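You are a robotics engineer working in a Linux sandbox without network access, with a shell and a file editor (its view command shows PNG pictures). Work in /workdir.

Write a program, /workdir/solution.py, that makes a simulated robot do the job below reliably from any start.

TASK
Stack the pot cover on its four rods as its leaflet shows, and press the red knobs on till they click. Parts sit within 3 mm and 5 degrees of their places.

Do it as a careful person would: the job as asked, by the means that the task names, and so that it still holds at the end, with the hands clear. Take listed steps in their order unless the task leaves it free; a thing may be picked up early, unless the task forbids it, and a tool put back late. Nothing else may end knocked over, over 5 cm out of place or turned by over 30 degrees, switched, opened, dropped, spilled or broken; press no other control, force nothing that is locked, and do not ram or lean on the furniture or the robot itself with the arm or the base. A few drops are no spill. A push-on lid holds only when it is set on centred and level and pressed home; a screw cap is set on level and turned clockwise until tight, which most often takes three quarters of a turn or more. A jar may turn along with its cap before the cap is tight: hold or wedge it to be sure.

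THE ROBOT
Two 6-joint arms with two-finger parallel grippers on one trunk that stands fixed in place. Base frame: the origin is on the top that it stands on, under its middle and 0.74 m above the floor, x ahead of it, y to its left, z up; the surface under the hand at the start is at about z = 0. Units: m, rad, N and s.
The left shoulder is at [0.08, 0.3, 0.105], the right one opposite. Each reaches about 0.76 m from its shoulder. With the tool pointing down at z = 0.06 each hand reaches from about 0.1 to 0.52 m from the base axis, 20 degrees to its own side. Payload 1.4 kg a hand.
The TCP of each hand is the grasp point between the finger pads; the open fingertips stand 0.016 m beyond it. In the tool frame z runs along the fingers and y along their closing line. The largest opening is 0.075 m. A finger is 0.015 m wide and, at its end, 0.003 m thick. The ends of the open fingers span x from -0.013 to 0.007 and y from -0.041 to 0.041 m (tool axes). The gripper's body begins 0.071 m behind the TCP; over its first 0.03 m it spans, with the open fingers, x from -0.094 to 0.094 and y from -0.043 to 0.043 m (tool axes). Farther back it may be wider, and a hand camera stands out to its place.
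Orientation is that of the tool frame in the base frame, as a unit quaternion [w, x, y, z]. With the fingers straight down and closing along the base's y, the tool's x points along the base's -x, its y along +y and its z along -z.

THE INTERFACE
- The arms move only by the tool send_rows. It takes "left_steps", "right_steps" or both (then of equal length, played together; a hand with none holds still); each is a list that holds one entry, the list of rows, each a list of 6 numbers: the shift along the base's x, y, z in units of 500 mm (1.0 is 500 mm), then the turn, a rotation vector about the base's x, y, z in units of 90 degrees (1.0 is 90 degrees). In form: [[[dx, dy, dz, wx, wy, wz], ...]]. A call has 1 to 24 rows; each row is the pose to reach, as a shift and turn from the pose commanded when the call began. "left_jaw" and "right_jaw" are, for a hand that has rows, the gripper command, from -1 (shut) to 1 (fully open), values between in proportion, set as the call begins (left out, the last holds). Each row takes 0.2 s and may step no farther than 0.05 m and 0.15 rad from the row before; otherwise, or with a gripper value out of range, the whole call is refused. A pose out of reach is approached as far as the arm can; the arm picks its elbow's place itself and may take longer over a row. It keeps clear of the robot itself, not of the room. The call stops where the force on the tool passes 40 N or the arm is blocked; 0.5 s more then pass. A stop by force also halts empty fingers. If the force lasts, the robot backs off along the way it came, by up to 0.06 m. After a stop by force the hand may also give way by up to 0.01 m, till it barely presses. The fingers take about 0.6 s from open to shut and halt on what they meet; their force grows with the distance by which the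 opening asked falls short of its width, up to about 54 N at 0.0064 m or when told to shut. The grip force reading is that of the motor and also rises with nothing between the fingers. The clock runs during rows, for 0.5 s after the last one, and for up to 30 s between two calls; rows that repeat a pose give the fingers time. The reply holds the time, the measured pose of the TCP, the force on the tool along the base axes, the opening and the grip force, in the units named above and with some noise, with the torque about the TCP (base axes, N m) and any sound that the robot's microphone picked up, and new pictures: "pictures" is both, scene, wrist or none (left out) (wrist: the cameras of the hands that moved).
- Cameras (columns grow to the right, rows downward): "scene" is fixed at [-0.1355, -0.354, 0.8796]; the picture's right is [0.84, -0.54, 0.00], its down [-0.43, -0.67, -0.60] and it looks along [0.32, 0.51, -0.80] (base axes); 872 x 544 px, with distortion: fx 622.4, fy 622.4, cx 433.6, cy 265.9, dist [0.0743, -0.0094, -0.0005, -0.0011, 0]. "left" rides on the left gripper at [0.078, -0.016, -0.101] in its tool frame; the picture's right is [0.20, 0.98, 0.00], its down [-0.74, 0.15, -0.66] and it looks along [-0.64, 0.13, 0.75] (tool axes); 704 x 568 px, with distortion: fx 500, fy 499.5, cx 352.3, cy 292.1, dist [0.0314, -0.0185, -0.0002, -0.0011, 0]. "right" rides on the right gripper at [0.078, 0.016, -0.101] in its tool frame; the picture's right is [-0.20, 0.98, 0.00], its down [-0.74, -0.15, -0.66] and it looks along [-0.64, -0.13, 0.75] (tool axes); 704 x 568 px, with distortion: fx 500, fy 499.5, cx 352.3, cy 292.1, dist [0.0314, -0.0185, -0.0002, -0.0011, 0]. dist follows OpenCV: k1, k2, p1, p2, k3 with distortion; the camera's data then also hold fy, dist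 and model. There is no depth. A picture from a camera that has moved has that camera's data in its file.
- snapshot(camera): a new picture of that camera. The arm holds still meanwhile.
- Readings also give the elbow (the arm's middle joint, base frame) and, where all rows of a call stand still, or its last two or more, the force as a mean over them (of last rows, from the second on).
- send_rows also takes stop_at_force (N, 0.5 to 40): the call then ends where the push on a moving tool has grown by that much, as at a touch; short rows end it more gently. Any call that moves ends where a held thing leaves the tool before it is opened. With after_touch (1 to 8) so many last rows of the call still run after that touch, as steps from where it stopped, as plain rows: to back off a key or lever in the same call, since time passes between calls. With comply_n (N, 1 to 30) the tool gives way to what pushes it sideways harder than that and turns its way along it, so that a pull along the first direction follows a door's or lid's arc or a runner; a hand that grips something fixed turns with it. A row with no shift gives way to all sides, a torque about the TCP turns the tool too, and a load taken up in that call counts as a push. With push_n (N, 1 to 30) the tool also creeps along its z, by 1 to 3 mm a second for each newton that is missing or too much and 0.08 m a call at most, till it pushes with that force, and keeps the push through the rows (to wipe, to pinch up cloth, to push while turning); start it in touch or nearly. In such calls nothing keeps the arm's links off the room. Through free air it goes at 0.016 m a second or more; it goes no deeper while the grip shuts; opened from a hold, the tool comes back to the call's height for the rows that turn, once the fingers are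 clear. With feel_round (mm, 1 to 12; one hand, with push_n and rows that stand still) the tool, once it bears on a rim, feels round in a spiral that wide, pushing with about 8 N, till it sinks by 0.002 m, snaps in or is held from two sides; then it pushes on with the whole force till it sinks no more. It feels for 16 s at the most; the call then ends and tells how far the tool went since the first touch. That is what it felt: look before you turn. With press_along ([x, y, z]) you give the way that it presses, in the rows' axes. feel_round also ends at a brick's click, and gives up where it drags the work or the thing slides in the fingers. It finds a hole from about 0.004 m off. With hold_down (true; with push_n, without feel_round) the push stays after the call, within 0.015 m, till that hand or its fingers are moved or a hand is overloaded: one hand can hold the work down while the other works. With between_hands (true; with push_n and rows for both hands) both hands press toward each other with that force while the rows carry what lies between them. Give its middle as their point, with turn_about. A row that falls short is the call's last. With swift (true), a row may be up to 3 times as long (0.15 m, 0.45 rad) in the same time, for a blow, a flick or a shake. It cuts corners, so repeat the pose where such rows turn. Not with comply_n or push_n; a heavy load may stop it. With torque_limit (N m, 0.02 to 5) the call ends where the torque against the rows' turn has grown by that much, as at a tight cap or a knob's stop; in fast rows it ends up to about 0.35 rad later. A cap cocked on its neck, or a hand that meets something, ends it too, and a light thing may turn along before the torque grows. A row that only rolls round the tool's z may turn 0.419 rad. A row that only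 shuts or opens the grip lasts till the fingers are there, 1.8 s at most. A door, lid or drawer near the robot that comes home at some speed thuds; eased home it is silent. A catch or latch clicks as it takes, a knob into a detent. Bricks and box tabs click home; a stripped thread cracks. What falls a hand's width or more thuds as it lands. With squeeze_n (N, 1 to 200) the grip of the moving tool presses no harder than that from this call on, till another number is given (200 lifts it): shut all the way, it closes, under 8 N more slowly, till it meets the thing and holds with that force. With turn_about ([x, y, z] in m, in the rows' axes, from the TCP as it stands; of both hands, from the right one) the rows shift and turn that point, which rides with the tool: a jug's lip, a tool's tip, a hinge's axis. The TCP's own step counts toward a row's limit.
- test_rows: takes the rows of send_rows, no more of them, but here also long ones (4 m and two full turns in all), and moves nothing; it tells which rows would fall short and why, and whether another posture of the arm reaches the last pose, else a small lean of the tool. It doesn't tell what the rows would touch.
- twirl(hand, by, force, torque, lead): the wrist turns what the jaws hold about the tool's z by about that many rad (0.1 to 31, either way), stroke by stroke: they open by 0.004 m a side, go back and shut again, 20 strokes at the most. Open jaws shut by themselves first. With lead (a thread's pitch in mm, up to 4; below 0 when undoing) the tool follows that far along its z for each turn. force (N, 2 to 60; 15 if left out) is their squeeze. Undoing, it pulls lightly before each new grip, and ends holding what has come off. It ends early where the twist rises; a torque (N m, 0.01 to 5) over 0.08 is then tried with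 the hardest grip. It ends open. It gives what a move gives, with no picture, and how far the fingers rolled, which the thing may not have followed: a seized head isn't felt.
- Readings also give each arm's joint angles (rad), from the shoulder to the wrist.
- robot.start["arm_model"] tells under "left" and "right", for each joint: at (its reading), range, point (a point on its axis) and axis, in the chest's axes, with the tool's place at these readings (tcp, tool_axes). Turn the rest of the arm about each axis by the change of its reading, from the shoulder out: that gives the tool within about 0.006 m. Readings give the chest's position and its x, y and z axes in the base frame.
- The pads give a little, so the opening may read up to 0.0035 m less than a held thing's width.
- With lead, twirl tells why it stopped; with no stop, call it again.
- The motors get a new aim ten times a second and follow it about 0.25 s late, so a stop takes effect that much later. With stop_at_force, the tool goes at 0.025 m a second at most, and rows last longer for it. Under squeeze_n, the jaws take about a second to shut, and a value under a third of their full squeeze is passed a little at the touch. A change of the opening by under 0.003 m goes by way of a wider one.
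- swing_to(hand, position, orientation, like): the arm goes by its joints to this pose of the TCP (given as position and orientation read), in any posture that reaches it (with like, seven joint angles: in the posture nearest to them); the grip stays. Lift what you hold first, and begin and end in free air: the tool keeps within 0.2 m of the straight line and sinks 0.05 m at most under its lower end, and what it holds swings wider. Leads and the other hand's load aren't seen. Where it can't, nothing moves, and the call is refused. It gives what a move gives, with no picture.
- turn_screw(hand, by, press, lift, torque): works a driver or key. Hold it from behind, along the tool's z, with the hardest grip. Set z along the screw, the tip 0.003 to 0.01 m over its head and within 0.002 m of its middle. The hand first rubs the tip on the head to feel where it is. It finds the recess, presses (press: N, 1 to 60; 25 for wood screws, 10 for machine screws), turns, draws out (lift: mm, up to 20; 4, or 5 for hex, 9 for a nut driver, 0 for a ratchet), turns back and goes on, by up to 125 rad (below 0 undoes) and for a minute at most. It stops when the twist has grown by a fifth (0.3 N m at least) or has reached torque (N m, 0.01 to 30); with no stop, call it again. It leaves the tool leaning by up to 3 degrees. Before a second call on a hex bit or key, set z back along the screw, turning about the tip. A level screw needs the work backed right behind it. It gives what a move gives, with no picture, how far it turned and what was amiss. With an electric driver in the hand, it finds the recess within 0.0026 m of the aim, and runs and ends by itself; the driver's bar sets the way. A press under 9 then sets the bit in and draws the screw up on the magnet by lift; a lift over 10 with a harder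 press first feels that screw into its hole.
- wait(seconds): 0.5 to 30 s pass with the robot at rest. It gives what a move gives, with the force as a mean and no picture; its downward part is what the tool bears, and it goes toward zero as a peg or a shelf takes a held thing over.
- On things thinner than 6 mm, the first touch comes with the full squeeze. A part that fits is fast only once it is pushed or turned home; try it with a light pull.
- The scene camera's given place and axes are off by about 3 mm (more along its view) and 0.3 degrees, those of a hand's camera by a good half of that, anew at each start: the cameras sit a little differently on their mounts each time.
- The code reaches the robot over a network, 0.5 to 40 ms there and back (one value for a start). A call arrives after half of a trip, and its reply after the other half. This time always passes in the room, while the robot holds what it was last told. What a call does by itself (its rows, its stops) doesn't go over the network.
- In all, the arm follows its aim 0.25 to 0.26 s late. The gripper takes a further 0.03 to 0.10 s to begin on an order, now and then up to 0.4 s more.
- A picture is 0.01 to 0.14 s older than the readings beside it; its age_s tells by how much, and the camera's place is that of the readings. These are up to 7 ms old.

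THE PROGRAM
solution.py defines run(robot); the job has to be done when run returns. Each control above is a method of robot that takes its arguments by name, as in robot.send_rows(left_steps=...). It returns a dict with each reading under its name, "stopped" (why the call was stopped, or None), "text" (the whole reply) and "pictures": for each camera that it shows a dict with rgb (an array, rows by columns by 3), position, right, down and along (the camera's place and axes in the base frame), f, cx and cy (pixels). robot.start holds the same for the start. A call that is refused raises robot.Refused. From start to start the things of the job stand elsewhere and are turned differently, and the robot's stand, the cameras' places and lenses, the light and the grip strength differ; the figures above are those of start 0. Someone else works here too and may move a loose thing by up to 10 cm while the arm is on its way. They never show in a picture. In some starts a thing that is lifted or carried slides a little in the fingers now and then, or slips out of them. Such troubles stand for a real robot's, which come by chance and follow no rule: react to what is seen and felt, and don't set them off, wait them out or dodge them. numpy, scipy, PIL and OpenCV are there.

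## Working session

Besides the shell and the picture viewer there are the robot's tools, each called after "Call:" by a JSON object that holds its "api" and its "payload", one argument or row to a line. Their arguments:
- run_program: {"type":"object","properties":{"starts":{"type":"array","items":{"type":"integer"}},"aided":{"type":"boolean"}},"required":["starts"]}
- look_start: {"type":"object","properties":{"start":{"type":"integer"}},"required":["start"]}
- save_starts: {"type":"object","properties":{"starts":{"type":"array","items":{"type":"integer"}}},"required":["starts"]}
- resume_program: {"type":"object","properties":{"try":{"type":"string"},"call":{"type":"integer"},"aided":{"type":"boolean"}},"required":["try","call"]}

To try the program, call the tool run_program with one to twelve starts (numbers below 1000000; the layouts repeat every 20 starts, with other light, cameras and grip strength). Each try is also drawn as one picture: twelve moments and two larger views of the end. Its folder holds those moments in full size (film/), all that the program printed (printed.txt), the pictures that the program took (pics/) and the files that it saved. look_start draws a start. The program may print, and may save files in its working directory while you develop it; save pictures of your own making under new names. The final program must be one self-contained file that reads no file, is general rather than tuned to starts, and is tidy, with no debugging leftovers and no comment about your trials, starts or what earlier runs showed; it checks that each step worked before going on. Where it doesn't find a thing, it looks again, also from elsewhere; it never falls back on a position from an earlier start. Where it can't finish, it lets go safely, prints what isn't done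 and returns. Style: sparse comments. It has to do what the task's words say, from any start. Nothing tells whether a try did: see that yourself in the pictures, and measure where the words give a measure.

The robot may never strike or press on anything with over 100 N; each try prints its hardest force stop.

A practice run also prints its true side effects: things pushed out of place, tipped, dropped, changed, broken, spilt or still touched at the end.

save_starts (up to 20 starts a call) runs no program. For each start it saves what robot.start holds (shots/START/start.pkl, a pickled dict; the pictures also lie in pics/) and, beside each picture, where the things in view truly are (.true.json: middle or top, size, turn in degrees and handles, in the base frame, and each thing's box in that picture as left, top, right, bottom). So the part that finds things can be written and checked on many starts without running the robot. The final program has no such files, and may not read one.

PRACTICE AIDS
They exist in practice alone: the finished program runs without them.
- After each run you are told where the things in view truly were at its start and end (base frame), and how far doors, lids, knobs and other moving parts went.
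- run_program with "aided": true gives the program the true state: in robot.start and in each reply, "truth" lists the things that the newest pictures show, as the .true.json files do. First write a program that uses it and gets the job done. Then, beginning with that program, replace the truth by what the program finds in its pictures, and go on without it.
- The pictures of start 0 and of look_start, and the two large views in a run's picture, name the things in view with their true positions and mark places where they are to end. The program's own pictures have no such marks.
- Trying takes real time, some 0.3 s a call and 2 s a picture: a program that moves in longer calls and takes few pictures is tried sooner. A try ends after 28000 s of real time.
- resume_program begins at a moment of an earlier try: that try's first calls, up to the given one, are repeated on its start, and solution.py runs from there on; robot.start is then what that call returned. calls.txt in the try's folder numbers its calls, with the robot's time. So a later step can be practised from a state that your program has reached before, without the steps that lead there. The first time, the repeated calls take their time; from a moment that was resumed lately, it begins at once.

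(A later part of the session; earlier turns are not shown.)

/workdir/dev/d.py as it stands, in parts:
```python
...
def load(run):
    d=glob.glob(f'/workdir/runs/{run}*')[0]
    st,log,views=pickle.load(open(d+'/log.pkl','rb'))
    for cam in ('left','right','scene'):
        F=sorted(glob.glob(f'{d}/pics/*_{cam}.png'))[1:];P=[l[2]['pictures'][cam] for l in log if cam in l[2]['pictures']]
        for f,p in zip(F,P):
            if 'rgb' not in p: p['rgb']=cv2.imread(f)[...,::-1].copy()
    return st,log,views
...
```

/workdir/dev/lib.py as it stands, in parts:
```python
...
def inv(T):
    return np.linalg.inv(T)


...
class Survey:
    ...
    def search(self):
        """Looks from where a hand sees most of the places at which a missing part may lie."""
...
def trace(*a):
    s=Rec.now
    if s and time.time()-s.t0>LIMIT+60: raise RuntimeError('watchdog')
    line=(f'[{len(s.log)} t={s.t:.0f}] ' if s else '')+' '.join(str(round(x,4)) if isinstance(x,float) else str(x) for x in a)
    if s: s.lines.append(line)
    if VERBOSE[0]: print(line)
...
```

```bash
cd /workdir/dev && cat > /tmp/a.py <<'E'
import sys;sys.path.insert(0,'/workdir/dev')
from d import *
st,log,views=load('014_start35')
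for i in range(27,36):
    v=views[i];r=log[v['call']-1][2]
    tool=v['pose']@inv(v['mount'])
    print(i,v['call'],round(r['time_s'],1),'tool',(tool[:3,3]*1000).round(1))
    for t in r.get('truth',[]) if isinstance(r.get('truth'),list) else r['truth'].values():
        if 'blue' in str(t.get('name','')): print('    ',{k:t[k] for k in t if k not in('box','boxes')})
for c in range(105,116):
    print(c,log[c][0],{k:(v if 'steps' not in k else len(v[0])) for k,v in log[c][1].items()},round(log[c][2]['time_s'],1),log[c][2].get('heard'),log[c][2]['left_gripper_width'],log[c][2]['left_torque'])
E
python3 /tmp/a.py
```

```text
27 96 202.2 tool [311.1 215.7 152.5]
     {'name': 'blue slat', 'centre': [0.315, 0.214, 0.15], 'size': [0.16, 0.028, 0.03], 'yaw': 0.0, 'tilt': 0, 'foot_top_z': [0.135, 0.165]}
     {'name': 'blue slat', 'centre': [0.278, -0.171, 0.027], 'size': [0.16, 0.028, 0.03], 'yaw': 10.0, 'tilt': 0, 'foot_top_z': [0.012, 0.042]}
28 104 213.2 tool [312.1 217.7 165.6]
     {'name': 'blue slat', 'centre': [0.316, 0.215, 0.073], 'size': [0.16, 0.028, 0.03], 'yaw': 0.0, 'tilt': 0, 'foot_top_z': [0.058, 0.088]}
     {'name': 'blue slat', 'centre': [0.278, -0.171, 0.027], 'size': [0.16, 0.028, 0.03], 'yaw': 10.0, 'tilt': 0, 'foot_top_z': [0.012, 0.042]}
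29 106 217.8 tool [ 213.  -160.9  100.6]
     {'name': 'blue slat', 'centre': [0.316, 0.215, 0.073], 'size': [0.16, 0.028, 0.03], 'yaw': 0.0, 'tilt': 0, 'foot_top_z': [0.058, 0.088]}
     {'name': 'blue slat', 'centre': [0.278, -0.171, 0.027], 'size': [0.16, 0.028, 0.03], 'yaw': 10.0, 'tilt': 0, 'foot_top_z': [0.012, 0.042]}
30 108 222.4 tool [ 273.3 -158.3   83.2]
     {'name': 'blue slat', 'centre': [0.316, 0.215, 0.073], 'size': [0.16, 0.028, 0.03], 'yaw': 0.0, 'tilt': 0, 'foot_top_z': [0.058, 0.088]}
     {'name': 'blue slat', 'centre': [0.335, -0.159, 0.027], 'size': [0.16, 0.028, 0.03], 'yaw': 10.0, 'tilt': 0, 'foot_top_z': [0.012, 0.042]}
31 114 231.3 tool [309.6  89.3 212.7]
     {'name': 'blue slat', 'centre': [0.316, 0.215, 0.073], 'size': [0.16, 0.028, 0.03], 'yaw': 0.0, 'tilt': 0, 'foot_top_z': [0.058, 0.088]}
     {'name': 'blue slat', 'centre': [0.37, 0.089, 0.201], 'size': [0.16, 0.028, 0.03], 'yaw': 1.0, 'tilt': 2, 'foot_top_z': [0.185, 0.216]}
32 116 236.9 tool [309.3  88.8 176.3]
     {'name': 'blue slat', 'centre': [0.316, 0.215, 0.073], 'size': [0.16, 0.028, 0.03], 'yaw': 0.0, 'tilt': 0, 'foot_top_z': [0.058, 0.088]}
     {'name': 'blue slat', 'centre': [0.37, 0.088, 0.164], 'size': [0.16, 0.028, 0.03], 'yaw': 1.0, 'tilt': 1, 'foot_top_z': [0.148, 0.18]}
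33 118 242.3 tool [309.8  88.7 164. ]
     {'name': 'blue slat', 'centre': [0.316, 0.215, 0.073], 'size': [0.16, 0.028, 0.03], 'yaw': 0.0, 'tilt': 0, 'foot_top_z': [0.058, 0.088]}
     {'name': 'blue slat', 'centre': [0.37, 0.087, 0.152], 'size': [0.16, 0.028, 0.03], 'yaw': 1.0, 'tilt': 1, 'foot_top_z': [0.136, 0.167]}
34 124 255.5 tool [311.3  86.8 177.5]
     {'name': 'blue slat', 'centre': [0.316, 0.214, 0.073], 'size': [0.16, 0.028, 0.03], 'yaw': 0.0, 'tilt': 0, 'foot_top_z': [0.058, 0.088]}
     {'name': 'blue slat', 'centre': [0.346, 0.086, 0.105], 'size': [0.16, 0.028, 0.03], 'yaw': 1.0, 'tilt': 61, 'foot_top_z': [0.028, 0.182]}
35 126 259.0 tool [274.8  -6.2 105.5]
     {'name': 'blue slat', 'centre': [0.316, 0.214, 0.073], 'size': [0.16, 0.028, 0.03], 'yaw': 0.0, 'tilt': 0, 'foot_top_z': [0.058, 0.088]}
     {'name': 'blue slat', 'centre': [0.346, 0.086, 0.105], 'size': [0.16, 0.028, 0.03], 'yaw': 1.0, 'tilt': 61, 'foot_top_z': [0.028, 0.182]}
105 send_rows {'left_steps': 1, 'pictures': 'wrist'} 217.8 None 0.075 [-0.01, 0.04, 0.01]
106 send_rows {'left_steps': 2, 'left_jaw': 0.43999999999999995} 221.7 None 0.054 [0.03, 0.06, 0.03]
107 send_rows {'left_steps': 1, 'pictures': 'wrist'} 222.4 None 0.054 [-0.02, -0.01, 0.02]
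108 send_rows {'left_steps': 1} 223.2 None 0.054 [-0.03, 0.02, 0.01]
109 send_rows {'left_steps': 4, 'stop_at_force': 12} 225.1 None 0.054 [0.03, 0.05, -0.03]
110 send_rows {'left_steps': 1, 'left_jaw': -1.0} 226.5 None 0.0274 [0.11, 0.13, 0.0]
111 send_rows {'left_steps': 5} 228.1 None 0.0274 [0.02, 0.04, -0.01]
112 send_rows {'left_steps': 9} 230.6 None 0.0274 [0.04, 0.03, 0.02]
113 send_rows {'left_steps': 1, 'pictures': 'wrist'} 231.3 None 0.0274 [0.01, 0.03, 0.04]
114 send_rows {'left_steps': 2} 236.1 None 0.0274 [0.02, 0.02, -0.01]
115 send_rows {'left_steps': 1, 'pictures': 'wrist'} 236.9 None 0.0274 [0.03, 0.05, 0.04]
```

```bash
cd /workdir && cat src/75_survey.py
```

```text
# ---------------------------------------------------------------- keeping track of the parts

SCENE_DOUBT = np.diag([0.0016] * 3 + [0.002] * 3) ** 2


class Survey:
    """Keeps the loose parts up to date and knows where a missing one may still lie."""

    def __init__(self, robot, world, arms):
        self.robot, self.world, self.arms = robot, world, arms
        self.scene_pose = None
        self.refuted = []
        self.tried = []
        self.spots = np.array(list(itertools.product(np.arange(0.03, 0.58, 0.03), np.arange(-0.69, 0.7, 0.03), [0.03])))
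        self.unseen = np.ones(len(self.spots))
        self.overseen = np.zeros(len(self.spots))
        self.random = np.random.default_rng(0)

    def scene(self):
        picture = self.robot.snapshot(camera='scene')['pictures']['scene']
        return View(picture, self.scene_pose, SCENE_DOUBT, [solid for arm in self.arms for solid in arm.solids()])

    def find_cover(self):
        """Finds the floor in the scene, or else from a hand, and takes a first look at the parts."""
        world, views = self.world, [self.scene()]
        found = [find_floor(views[0])]
        for arm, heading in itertools.product(self.arms, (-0.6, 0.0)):
            if max(evidence for evidence, _ in found) < 15:
                arm.travel(np.array([arm.side * heading, -0.6, 1.3, 1.4, 0, 0]), OPEN)
                views.append(self.scene())
                found += [find_floor(views[-1]), find_floor(arm.picture())]
        evidence, floor = max(found, key=lambda f: f[0])
        trace('floor', floor[:3, 3], [round(e) for e, _ in found])  # DBG
        if evidence <= 0:
            raise Trouble('the floor of the cover was not found')
        world.floor = floor
        for arm in self.arms:
            arm.choose_rest()
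            arm.park()
        views.append(self.scene())
        world.floor = max([(evidence, floor), find_floor(views[-1])], key=lambda f: f[0])[1]
        for view in views:
            if locate_camera(view, floor, 10 * view.cov):
                self.scene_pose = view.pose
        self.unseen = world.likely(self.spots[:, :2])
        for view in views:
            balance(view, world)
            self.take_in(view, fixed=True)

    def calibrate(self, arm):
        """Looks at the floor from postures that differ as much as possible."""
        visited = []
        while len(arm.calibration.sights) < 4 and len(visited) < 9:
            q, _ = arm.viewpoints(self.world.floor[:3, 3] + 0.05 * Z, (0.26, 0.36))
            q = q[(arm.chain.pose(q)[:, 2, 3] > 0.14) & (np.abs(q[:, 5]) < 1.7)]
            novelty = [np.linalg.norm((q - v) * [2, 2, 2, 1.5, 1.5, 0.7], axis=1) for v in visited]
            k = arm.first_clear(q, 0.2 * arm.effort(q) - np.min(novelty or [0], 0))
            if k is None:
                break
            visited.append(q[k])
            arm.travel(q[k], OPEN)
            self.take_in(arm.look())

    def known(self, kind):
        return [part for part in self.world.loose if part.kind == kind]

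    def missing(self, kind):
        """How many parts of a kind should be lying about."""
        return len(self.world.free_seats(kind)) - sum(arm.held.kind == kind for arm in self.arms if arm.held)

    def suspect(self, point, radius=0.12):
        self.unseen += np.exp(-0.5 * np.sum((self.spots - point)[:, :2] ** 2, 1) / radius ** 2)

    def forget(self, part):
        trace('  forget', brief(part))  # DBG
        self.world.loose.remove(part)
        self.suspect(part.pose[:3, 3])

    def take_in(self, view, fixed=False):
        """Updates the loose parts by a view from a hand or the fixed camera, and gives those that it showed."""
        world, shown, added = self.world, [], []
        for found in find_parts(view, world, filter(self.missing, LAYERS)):
            same = [part for part in self.known(found.kind) if part not in shown
                    and part.box().distance(found.pose[:3, 3]) < 0.008 / min(part.sharpness, found.sharpness, 1)]
            part = min(same, key=lambda p: apart(p.pose, found.pose), default=None)
            trace('    found', brief(found), 'new' if part is None else mm(found.pose[:3, 3] - part.pose[:3, 3]))  # DBG
            if part is None:
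                refuted = sum(other.kind == found.kind and apart(other.pose, found.pose) < 0.01 for other in self.refuted)
                if refuted > found.certain + (found.sharpness > 1):
                    continue
                part = found
                world.loose.append(part)
                added.append(part)
            elif found.sharpness > 0.7 * part.sharpness:
                part.pose, part.match, part.sharpness = found.pose, found.match, found.sharpness
            part.certain |= found.certain
            shown.append(part)
        for part in list(world.loose):
            share, colour = part.colour_share(view, world.screens([part]))
            if part not in shown and share > 0.7 and colour < 0.15:
                self.forget(part)
        for kind in LAYERS:
            def trust(part):
                moved = [apart(part.pose, new.pose) for new in added if new.kind == kind and part not in shown]
                return part.certain, min(moved + [0.13]), part.match + 0.1 * min(part.sharpness, 2)

            for part in sorted(self.known(kind), key=trust, reverse=True)[self.missing(kind):]:
                self.forget(part)
        if fixed:
            self.overseen = 1.7 * self.coverage(view)
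        else:
            self.unseen *= 1 - self.coverage(view)
        for kind in ('yellow', 'blue', 'red'):
            if len(self.known(kind)) < self.missing(kind):
                self.unseen += 0.3 * self.unexplained(view, kind)
        return [part for part in shown if part in world.loose]

    def coverage(self, view):
        """For each spot, the chance that the view reveals a part there."""
        pixels = view.focal[0] / np.linalg.norm(self.spots - view.eye, axis=1) / 1000
        covered = view.shows(self.spots, self.world.screens(), 0.012) & view.frames(self.spots, 35 * pixels[:, None])
        return covered * np.minimum(0.6 * pixels, 0.9)

    def unexplained(self, view, kind):
        """The spots that show a kind's colour though nothing known is there."""
        uv = view.project(self.spots)
        bare = view.frames(self.spots) & ~hidden_by(self.world.screens(), view.eye, view.at_height(uv, 0), 0.01)
        return bare & self.world.open_to_parts(self.spots[:, :2]) & (likeness(sample(view.colours, uv), kind) > 0.9)

    def overview(self):
        for arm in self.arms:
            arm.park()
        view = self.scene()
        balance(view, self.world)
        keep_view(view, self.world, 'scene')  # DBG
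        self.take_in(view, fixed=True)

    def view_cost(self, arm, cameras, target):
        """Counts against camera poses with something in the way, and those near one already tried."""
        screens = self.world.screens(self.world.loose) + [box.corners() for box in arm.other.at_rest() + arm.at_rest()[:1]]
        tried = sum(np.exp(-(apart(cameras, camera) / 0.08) ** 2) for camera in self.tried)
        return 3 * hidden_by(screens, target, cameras[:, :3, 3], 0.008) + tried

    def search(self):
        """Looks from where a hand sees most of the places at which a missing part may lie."""
        chance = self.unseen * np.maximum(1 - self.overseen, 0.2) + 1e-9
        options = []
        for target, arm in itertools.product(self.random.choice(self.spots, 10, p=chance / chance.sum()), self.arms):
            q, cameras = arm.viewpoints(target, (0.28, 0.35, 0.42), (self.random.uniform(-0.3, 0.3), -0.3, 1))
            cost = self.view_cost(arm, cameras, target) + 2 * cameras[:, 2, 2]
            for k in {arm.first_clear(q, cost + 3 * self.random.random(len(q))) for _ in range(4)} - {None}:
                gain = chance @ self.coverage(arm.preview(q[k], cameras[k]))
                options.append((gain / (6 + arm.effort(q[k])), arm, q[k]))
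        if options:
            _, arm, q = max(options, key=lambda option: option[0])
            trace('search', arm.name, round(_ * (6 + arm.effort(q)), 1), 'of', round(chance.sum(), 1))  # DBG
            arm.travel(q, OPEN)
            self.take_in(arm.look())

    def take_stock(self):
        for _ in range(4):
            if any(len(self.known(kind)) < self.missing(kind) for kind in LAYERS):
                self.search()

    def find(self, kind):
        for look in [self.overview] + [self.search] * 4:
            if not self.known(kind):
                look()
        if not self.known(kind):
            self.refuted.clear()
            raise Trouble(f'no {Part(kind, None).name} was found')

    def close_view(self, arm, part, posture=None):
        """Looks between the fingers if the arm can, else from farther off and past their tips."""
        target = part.pose[:3, 3]
        near = (0.19, 0.24, 0.29) if part.is_knob else (0.24, 0.29)
        for distances, bearings in ((near, [(0, -0.15, 1)]), (near + (0.35, 0.42), [(x, -0.3, 1) for x in (-0.3, 0, 0.3)])):
            q, cameras = map(np.concatenate, zip(*(arm.viewpoints(target, distances, b) for b in bearings)))
            cost = 0.3 * arm.effort(q) if posture is None else np.linalg.norm(q - posture, axis=1)
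            k = arm.first_clear(q, cost + self.view_cost(arm, cameras, target) + 4 * apart(cameras, part.pose), 0.018)
            if k is not None:
                arm.travel(q[k], OPEN)
                return arm.look()
        if posture is None:
            raise Trouble(f'the {part.name} cannot be seen from close by')
        return self.close_view(arm.other, part)

    def inspect(self, arm, part, posture):
        """Measures a loose part from close by, in about the given posture."""
        part.sharpness = min(part.sharpness, 0.5)
        view = self.close_view(arm, part, posture)
        if part not in self.take_in(view):
            self.refuted.append(part)
            self.tried.append(view.pose)
            if part in self.world.loose:
                self.forget(part)
            raise Trouble(f'the {part.name} is not where it was seen')

    def sight_floor(self, arm, posture):
        """Improves an arm's calibration near a posture."""
        q, _ = arm.viewpoints(self.world.floor[:3, 3] + 0.06 * Z, (0.22, 0.28), (0.25 * arm.side, -0.3, 1))
        k = arm.first_clear(q, np.linalg.norm(q - posture, axis=1))
        if k is not None:
            arm.travel(q[k])
            arm.look()

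    def on_rods(self, view, seat):
        """The pose of the part that the view shows on the rods over a seat, or None."""
        solids = self.world.screens(self.world.loose)
        cov = np.diag([0.001, 0.001, 0.003, 0.03, 0.03, 0.01]) ** 2
        heights = np.arange(0, ROD_TOP + seat.half[2] - seat.pose[2, 3], 0.007)
        fit = refit(view, seat, shift(heights[:, None] * Z) @ seat.pose, cov, solids)
        colour = Part(seat.kind, fit.pose).colour_share(view, solids)[1]
        aside = np.linalg.norm(gap(seat.pose, fit.pose)[:2])
        trace('  on rods', fit.match, fit.share, colour, mm(gap(seat.pose, fit.pose)))  # DBG
        return fit.pose if fit.match > 0.42 and colour > 0.5 and aside < 0.004 else None
```

```bash
cd /workdir && cat > /tmp/s.py <<'E'
import glob,re,numpy as np
for key in('pre-grasp','in hand','on rods'):
    rows=[]
    for f in sorted(glob.glob('runs/01[0-9]_*/trace.txt')):
        kind=None
        for l in open(f):
            m=re.search(r"plan \('(\w+)', '(\w+)",l)
            if m: kind=m.group(2)
            m=re.search(key+r' ([\d.]+) ([\d.]+)',l)
            if m: rows.append((float(m.group(1)),float(m.group(2)),kind,f.split('/')[1],l.split(']')[0]))
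    print('==',key,len(rows))
    for k in('yellow','blue','white','red'):
        R=sorted(r for r in rows if r[2]==k)
        print(k,len(R),np.percentile([r[0] for r in R],[5,25,50]).round(2),[(round(r[0],2),round(r[1],2),r[3],r[4][1:].split()[0]) for r in R if '014_start35' not in r[3] or int(r[4][1:].split()[0])<125][:7])
E
python3 /tmp/s.py; grep -v "    found\|settle\|at grasp\|look .* True\|look .* False 0 \|gripped" runs/014_start48/trace.txt | cut -c1-150 | sed -n 1,110p
```

```text
== pre-grasp 310
yellow 56 [0.64 0.79 0.85] [(0.08, 0.48, '014_start39', '29'), (0.52, 0.48, '011_start30', '31'), (0.53, 0.49, '014_start57', '31'), (0.67, 0.66, '014_start35', '51'), (0.68, 0.48, '011_start37', '33'), (0.7, 0.44, '012_start26', '50'), (0.75, 0.44, '014_start35', '29')]
blue 51 [0.58 0.76 0.81] [(0.04, 0.53, '012_start21', '71'), (0.5, 0.44, '014_start35', '108'), (0.55, 0.55, '011_start45', '114'), (0.62, 0.43, '011_start34', '96'), (0.63, 0.43, '012_start34', '94'), (0.63, 0.54, '011_start37', '88'), (0.65, 0.53, '014_start48', '105')]
white 51 [0.73 0.81 0.85] [(0.68, 0.54, '014_start56', '112'), (0.69, 0.53, '011_start37', '151'), (0.72, 0.46, '014_start56', '132'), (0.73, 0.42, '012_start23', '111'), (0.74, 0.45, '014_start22', '123'), (0.77, 0.58, '011_start45', '135'), (0.79, 0.58, '014_start48', '219')]
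red 152 [0.   0.64 0.76] [(0.0, 0.0, '012_start22', '174'), (0.0, 0.0, '012_start22', '221'), (0.0, 0.0, '012_start22', '225'), (0.0, 0.0, '012_start22', '229'), (0.0, 0.0, '012_start22', '233'), (0.0, 0.0, '012_start22', '237'), (0.0, 0.0, '012_start22', '241')]
== in hand 858
yellow 157 [0.62 0.72 0.77] [(0.46, 0.58, '014_start32', '56'), (0.48, 0.57, '014_start32', '58'), (0.51, 0.57, '014_start32', '60'), (0.55, 0.63, '012_start21', '57'), (0.56, 0.66, '011_start37', '75'), (0.56, 0.67, '014_start22', '58'), (0.58, 0.66, '012_start22', '57')]
blue 155 [0.6  0.67 0.75] [(0.33, 0.66, '014_start35', '114'), (0.33, 0.64, '014_start35', '118'), (0.35, 0.63, '014_start35', '116'), (0.5, 0.88, '014_start48', '181'), (0.52, 0.88, '014_start48', '175'), (0.56, 0.9, '014_start48', '169'), (0.56, 0.88, '014_start48', '183')]
white 159 [0.61 0.72 0.77] [(0.5, 0.67, '014_start40', '124'), (0.5, 0.67, '014_start40', '122'), (0.51, 0.67, '014_start40', '126'), (0.54, 0.89, '011_start37', '136'), (0.55, 0.89, '011_start37', '138'), (0.57, 0.81, '012_start24', '144'), (0.57, 0.89, '011_start37', '134')]
red 387 [0.68 0.74 0.81] [(0.59, 0.59, '012_start22', '163'), (0.61, 0.61, '014_start22', '193'), (0.61, 0.54, '011_start45', '330'), (0.63, 0.59, '012_start22', '161'), (0.63, 0.59, '012_start22', '159'), (0.63, 0.5, '011_start34', '444'), (0.64, 0.6, '014_start40', '235')]
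== on rods 245
yellow 48 [0.74 0.83 0.85] [(0.68, 0.25, '014_start48', '66'), (0.7, 0.29, '014_start48', '101'), (0.74, 0.3, '014_start57', '49'), (0.75, 0.29, '014_start39', '77'), (0.79, 0.38, '012_start29', '65'), (0.8, 0.32, '012_start33', '45'), (0.8, 0.31, '014_start44', '64')]
blue 49 [0.6  0.75 0.81] [(0.31, 0.33, '014_start35', '124'), (0.44, 0.28, '014_start57', '128'), (0.59, 0.24, '014_start48', '190'), (0.62, 0.41, '011_start37', '104'), (0.66, 0.37, '014_start56', '86'), (0.67, 0.39, '014_start48', '120'), (0.7, 0.29, '012_start23', '107')]
white 51 [0.74 0.82 0.88] [(0.74, 0.45, '011_start34', '132'), (0.74, 0.44, '014_start44', '127'), (0.78, 0.45, '014_start39', '139'), (0.8, 0.39, '011_start45', '257'), (0.8, 0.41, '012_start26', '185'), (0.8, 0.29, '014_start44', '150'), (0.8, 0.44, '014_start56', '128')]
red 97 [0.01 0.73 0.8 ] [(0.54, 1.0, '012_start26', '296'), (0.54, 1.0, '014_start39', '238'), (0.55, 1.0, '012_start29', '206'), (0.58, 1.0, '011_start37', '264'), (0.63, 1.0, '014_start22', '219'), (0.64, 1.0, '014_start40', '225'), (0.64, 1.0, '014_start38', '248')]
[1 t=0] floor [ 0.3204 -0.1438  0.    ] [223]
[12 t=36]   look 2 left False 0.4 [0. 0. 0. 0. 0. 0.]
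[29 t=94] plan ('right', 'yellow [204.7  74.3  27.3] yaw 96 tilt 0 m 0.85 s 0.55', 'seat', 'lean', 24, array([-0.3,  0. , 13.2]), 0.9, array([ 256.6, 
[31 t=103] plan ('right', 'yellow [204.6  73.   26.9] yaw 96 tilt 0 m 0.80 s 1.54', 'seat', 'lean', 24, array([-0.3,  0. , 13.2]), 0.3, array([ 256.6,
[33 t=109]   pre-grasp 0.788 0.4934 [ 1.8  0.6  0.9  5.7  1.9 -3.2]
[35 t=111]   ease [-0.7 -1.8 -0.4 -3.9  5.5 -6.3] [-0.8  0.9  0.9]
[39 t=118]   in hand 0.7193 0.5389 [-0.4  0.8  1.6  1.7 -2.3  2.8]
[39 t=118]   look 11 right False 0.33 [0. 0. 0. 0. 0. 0.]
[41 t=121]   in hand 0.7375 0.5389 [-0.  -0.1 -0.1  0.5  0.2  0.8]
[41 t=121]   look 12 right False 0.34 [0. 0. 0. 0. 0. 0.]
[43 t=123]   in hand 0.7696 0.5389 [-0.  -0.1  0.   0.3 -0.2  0.8]
[43 t=123]   look 13 right False 0.32 [0. 0. 0. 0. 0. 0.]
[44 t=124]    stopped: stopped in row 2 (right hand): the force on the tool changed by as much as was asked; the commanded pose now lies on the row's 
[44 t=124]   ease [  1.   -0.4 -18.7  -5.7   0.1   1.8] [-3.4 -1.3 -3.3]
[45 t=125]    stopped: stopped in row 2 (right hand): the force on the tool changed by as much as was asked; the commanded pose now lies on the row's 
[45 t=125]   ease [  1.2  -0.9 -18.6  -7.7  -2.3   1.2] [-1.7 -1.   0.1]
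[48 t=128]   in hand 0.7795 0.5663 [ 0.2 -0.1 -0.1 -0.6 21.3 -1. ]
[48 t=128]   look 14 right False 0.35 [0. 0. 0. 0. 0. 0.]
[50 t=130]   in hand 0.777 0.5663 [-0.   0.   0.  -0.  -0.5 -0.5]
[50 t=130]   look 15 right False 0.34 [0. 0. 0. 0. 0. 0.]
[53 t=133]    stopped: stopped in row 3 (right hand): the force on the tool changed by as much as was asked; the commanded pose now lies on the row's 
[53 t=133]   ease [  0.2  -0.6 -18.8  -5.8   4.2   2.1] [-2.2 -2.   0.8]
[54 t=134]    stopped: stopped in row 2 (right hand): the force on the tool changed by as much as was asked; the commanded pose now lies on the row's 
[54 t=134]   ease [ -0.3  -1.7 -18.6 -12.8   3.4   0.7] [-0.8 -2.2  0.8]
[57 t=136]   in hand 0.7771 0.5868 [ 0.2 -0.1 -0.2 -0.2 22.4 -0.8]
[57 t=136]   look 16 right False 0.26 [0. 0. 0. 0. 0. 0.]
[59 t=138]   in hand 0.7807 0.5868 [-0.1 -0.   0.1 -0.1 -0.7  0.3]
[59 t=138]   look 17 right False 0.26 [0. 0. 0. 0. 0. 0.]
[62 t=141]   ease [-0.4 -0.5  0.2  1.9  1.2 -2.8] [-3.4 -0.4 -2.3]
[63 t=145]   ease [-0.9 -1.6 -0.8 -0.3  4.4 -6.1] [ 0.7 -0.6  1.9]
[66 t=149]   on rods 0.6754 0.2517 1.0 [-0.3 -0.2 -1.5 -9.  -6.6  1.2]
[66 t=149] plan ('right', 'yellow [ 457.  -483.5   26.8] yaw 138 tilt 0 m 0.68 s 0.68', 'seat', 'lean', 24, array([-0.3,  0. , 13.2]), 0.8, array([ 38
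[68 t=156] plan ('right', 'yellow [ 456.2 -486.7   27. ] yaw 138 tilt 0 m 0.80 s 1.41', 'seat', 'lean', 24, array([-0.3,  0. , 13.2]), 0.7, array([ 38
[70 t=160]   pre-grasp 0.8035 0.4803 [ 0.7  1.3 -1.4 -1.6 15.  -1.1]
[72 t=162]   ease [-0.1 -0.2  0.9  2.1  5.1 -0.7] [ 0.8 -1.   2.1]
[76 t=171]   in hand 0.7119 0.6287 [-2.   0.7  2.3  1.3  4.2  1.7]
[78 t=174]   in hand 0.7167 0.6287 [ 0.1 -0.1 -0.1  1.2  0.7  0.7]
[80 t=176]   in hand 0.7537 0.6287 [-0.  -0.1  0.   0.7 -0.1  0.2]
[82 t=178]    stopped: stopped in row 4 (right hand): the force on the tool changed by as much as was asked; the commanded pose now lies on the row's 
[82 t=178]   ease [  2.6  -0.6 -18.2  -8.9  59.2   2.1] [2.4 0.6 3.1]
[83 t=179]    stopped: stopped in row 2 (right hand): the force on the tool changed by as much as was asked; the commanded pose now lies on the row's 
[83 t=179]   ease [  2.6  -1.1 -18.1  -9.4  42.9   3.1] [-3.  -1.2  1.1]
[86 t=182]   in hand 0.7309 0.6506 [ 0.1 -0.1 -0.   0.4  8.8 -0.7]
[88 t=184]   in hand 0.7579 0.6407 [-0.1 -0.   0.1  0.4 -0.7 -0. ]
[89 t=185]    stopped: stopped in row 4 (right hand): the force on the tool changed by as much as was asked; the commanded pose now lies on the row's 
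[89 t=185]   ease [  2.6  -0.9 -18.4 -10.7  55.7  -1.4] [3.4 0.8 4.2]
[90 t=186]    stopped: stopped in row 2 (right hand): the force on the tool changed by as much as was asked; the commanded pose now lies on the row's 
[90 t=186]   ease [  3.   -0.8 -18.3 -11.   37.1  -0.3] [-4.8 -1.7 -2.2]
[93 t=189]   in hand 0.7129 0.6566 [ 0.1 -0.1 -0.1 -0.2 10.1 -1. ]
[95 t=192]   in hand 0.775 0.6587 [-0.   0.1  0.  -0.5 -0.2 -0.9]
[97 t=195]   ease [-0.2 -0.6 -0.8 -0.2  7.5  0.9] [-6.7 -0.8 -2.7]
[98 t=199]   ease [-0.9  0.1 -1.5 -1.6  5.7  0.7] [0.7 1.6 0.5]
[101 t=203]   on rods 0.6956 0.2941 1.0 [-0.4 -0.2 -0.7 -6.8 -2.5  2.7]
[101 t=203] plan ('right', 'blue [ 401.1 -303.    27.1] yaw 1 tilt 0 m 0.66 s 1.03', 'seat', 'lean', 19, array([-4.,  0.,  5.]), 0.1, array([ 321.2, -
[103 t=208] plan ('right', 'blue [ 400.5 -305.4   26.8] yaw 0 tilt 0 m 0.71 s 1.72', 'seat', 'lean', 19, array([-4.,  0.,  5.]), 0.1, array([ 321.2, -
[105 t=215]   pre-grasp 0.6528 0.5263 [ 0.1  0.5  0.3 -9.3 -1.  -0.5]
[107 t=217]   ease [ 0.2 -0.4 -0.2 -1.1 -1.2  1.1] [-0.2 -0.4  1.9]
[111 t=222]   in hand 0.6841 0.6121 [-1.4  0.3  2.4  0.2  4.1 -1. ]
[111 t=222]   look 31 right False 0.41 [0. 0. 0. 0. 0. 0.]
[113 t=226]   in hand 0.726 0.6121 [-0.   0.   0.   0.3 -0.2 -0.8]
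[115 t=227]   in hand 0.7254 0.6121 [-0.   0.  -0.   0.6 -0.  -0.2]
[116 t=229]   ease [-0.5  0.3 -0.9  0.8  0.4  6.8] [ 0.5 -1.2  1.1]
[117 t=232]   ease [-0.6 -0.  -0.2 -0.2  0.5  1.3] [-0.7 -1.7  0.6]
[120 t=235]   on rods 0.6724 0.3856 1.0 [-0.2 -0.3  0.2 -0.1  1.7 -1. ]
[120 t=235] plan ('left', 'blue [457.8 204.7  27.2] yaw 137 tilt 0 m 0.83 s 0.51', 'seat', 'lean', 31, array([-4.,  0.,  5.]), 1.5, array([320.1, -80.
[123 t=242] plan ('left', 'blue [462.  200.2  26.8] yaw 137 tilt 0 m 0.84 s 1.36', 'seat', 'lean', 31, array([-4.,  0.,  5.]), 0.9, array([320.1, -80.
[125 t=246]   pre-grasp 0.7878 0.4157 [-0.5 -0.3 -1.5 -2.1 19.5 -2.4]
[127 t=249]   ease [ 1.9 -1.3  0.9  4.7  0.2 -2.5] [ 4.1 -0.5 -0.6]
[131 t=255]   in hand 0.6658 0.7229 [-2.6 -1.1  2.1  1.6 20.4 -1.5]
[133 t=262]   in hand 0.6362 0.7108 [-0.  -0.1  0.   1.8  0.  -0.6]
[133 t=262]   look 38 left False 0.17 [0. 0. 0. 0. 0. 0.]
[135 t=268]   in hand 0.6874 0.7108 [ 0.  -0.  -0.   1.2  0.2 -0.5]
[136 t=269]    stopped: stopped in row 3 (left hand): the force on the tool changed by as much as was asked; the commanded pose now lies on the row's 
[136 t=269]   ease [ -0.4  -0.8 -20.6  25.4  11.8   1.7] [-2.1  4.3 -1.4]
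[137 t=270]    stopped: stopped in row 2 (left hand): the force on the tool changed by as much as was asked; the commanded pose now lies on the row's 
[137 t=270]   ease [ -1.9  -0.3 -20.3  12.9  13.7  -0.6] [-3.   7.9 -3.9]
[140 t=273]   in hand 0.6888 0.753 [ 0.2 -0.  -0.1 -2.1 37.4 -0.5]
[140 t=273]   look 40 left False 0.3 [0. 0. 0. 0. 0. 0.]
[142 t=276]   in hand 0.67 0.759 [ 0.   0.  -0.  -1.1  0.1  0.2]
[146 t=280]    stopped: stopped in row 3 (left hand): the force on the tool changed by as much as was asked; the commanded pose now lies on the row's 
[146 t=280]   ease [ -1.3  -0.2 -20.9   8.5  11.6   0.7] [-1.2  3.7 -2.1]
[147 t=281]    stopped: stopped in row 2 (left hand): the force on the tool changed by as much as was asked; the commanded pose now lies on the row's 
[147 t=281]   ease [ -0.6  -0.5 -21.3   7.1  11.1   1.6] [-2.2  5.2 -3. ]
[150 t=284]   in hand 0.6795 0.8212 [ 0.2  0.  -0.1 -1.  41.9  1. ]
[150 t=284]   look 42 left False 0.24 [0. 0. 0. 0. 0. 0.]
[152 t=290]   in hand 0.5947 0.817 [ 0.1 -0.   0.  -0.5  1.   0.6]
[155 t=298]    stopped: stopped in row 3 (left hand): the force on the tool changed by as much as was asked; the commanded pose now lies on the row's 
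[155 t=298]   ease [ -0.5  -0.7 -20.8  10.4   9.    1.3] [-2.   5.5 -1.3]
[156 t=299]    stopped: stopped in row 2 (left hand): the force on the tool changed by as much as was asked; the commanded pose now lies on the row's 
[156 t=299]   ease [ -1.8  -0.4 -20.8   6.3  10.2   0.4] [-1.5  4.2 -1.3]
[159 t=303]   in hand 0.7345 0.8684 [ 0.1 -0.  -0.  -0.4 31.6  1.1]
[159 t=303]   look 44 left False 0.25 [0. 0. 0. 0. 0. 0.]
[161 t=307]   in hand 0.6453 0.8693 [ 0.  -0.  -0.1 -0.3 -0.4 -0. ]
[163 t=313]   in hand 0.6446 0.8684 [-0.   0.  -0.  -0.3  0.1 -0.3]
[165 t=320]    stopped: stopped in row 3 (left hand): the force on the tool changed by as much as was asked; the commanded pose now lies on the row's 
[165 t=320]   ease [ -1.4   0.4 -19.6  12.9  21.8   2. ] [-1.4  3.  -1.1]
[166 t=322]   ease [-2.6  2.6 -0.8  8.2  6.  -8.7] [ 1.1 -3.1  1.1]
[167 t=324]   ease [-2.8  3.9 -3.7 24.6 15.1 -5.7] [ 2.1 -6.3  5.2]
[168 t=325]   ease [-2.6  3.4 -2.9 16.4 12.1 -3.4] [-2.5  2.9  3.5]
[169 t=326]   in hand 0.5559 0.9013 [ 0.3  0.1 -0.1  1.  62.5  1.2]
[169 t=326]   look 47 left False 0.35 [0. 0. 0. 0. 0. 0.]
[174 t=334]   ease [-0.   1.6 -4.9 11.6  5.5 -3.2] [ 0.2 -1.8 19.1]
[175 t=335]   in hand 0.516 0.8766 [ -1.6   1.1   2.    0.9 -17.6   0.8]
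[175 t=335]   look 48 left False 0.19 [0. 0. 0. 0. 0. 0.]
[180 t=342]   ease [-0.8  0.4 -4.2 -3.2  7.1  1.2] [ 3.4 -1.4  7.7]
[181 t=343]   in hand 0.5017 0.8758 [-0.2 -0.3 -0.6 -0.2 -8.  -0.1]
[181 t=343]   look 49 left False 0.16 [0. 0. 0. 0. 0. 0.]
[182 t=348]   ease [-1.   0.2 -4.  -4.  11.6  0. ] [ 2.6 -5.  13.9]
[183 t=349]   in hand 0.5561 0.879 [ 2.2 -1.1 -1.2 -0.6 32.5 -0.9]
[183 t=349]   look 50 left False 0.2 [0. 0. 0. 0. 0. 0.]
```

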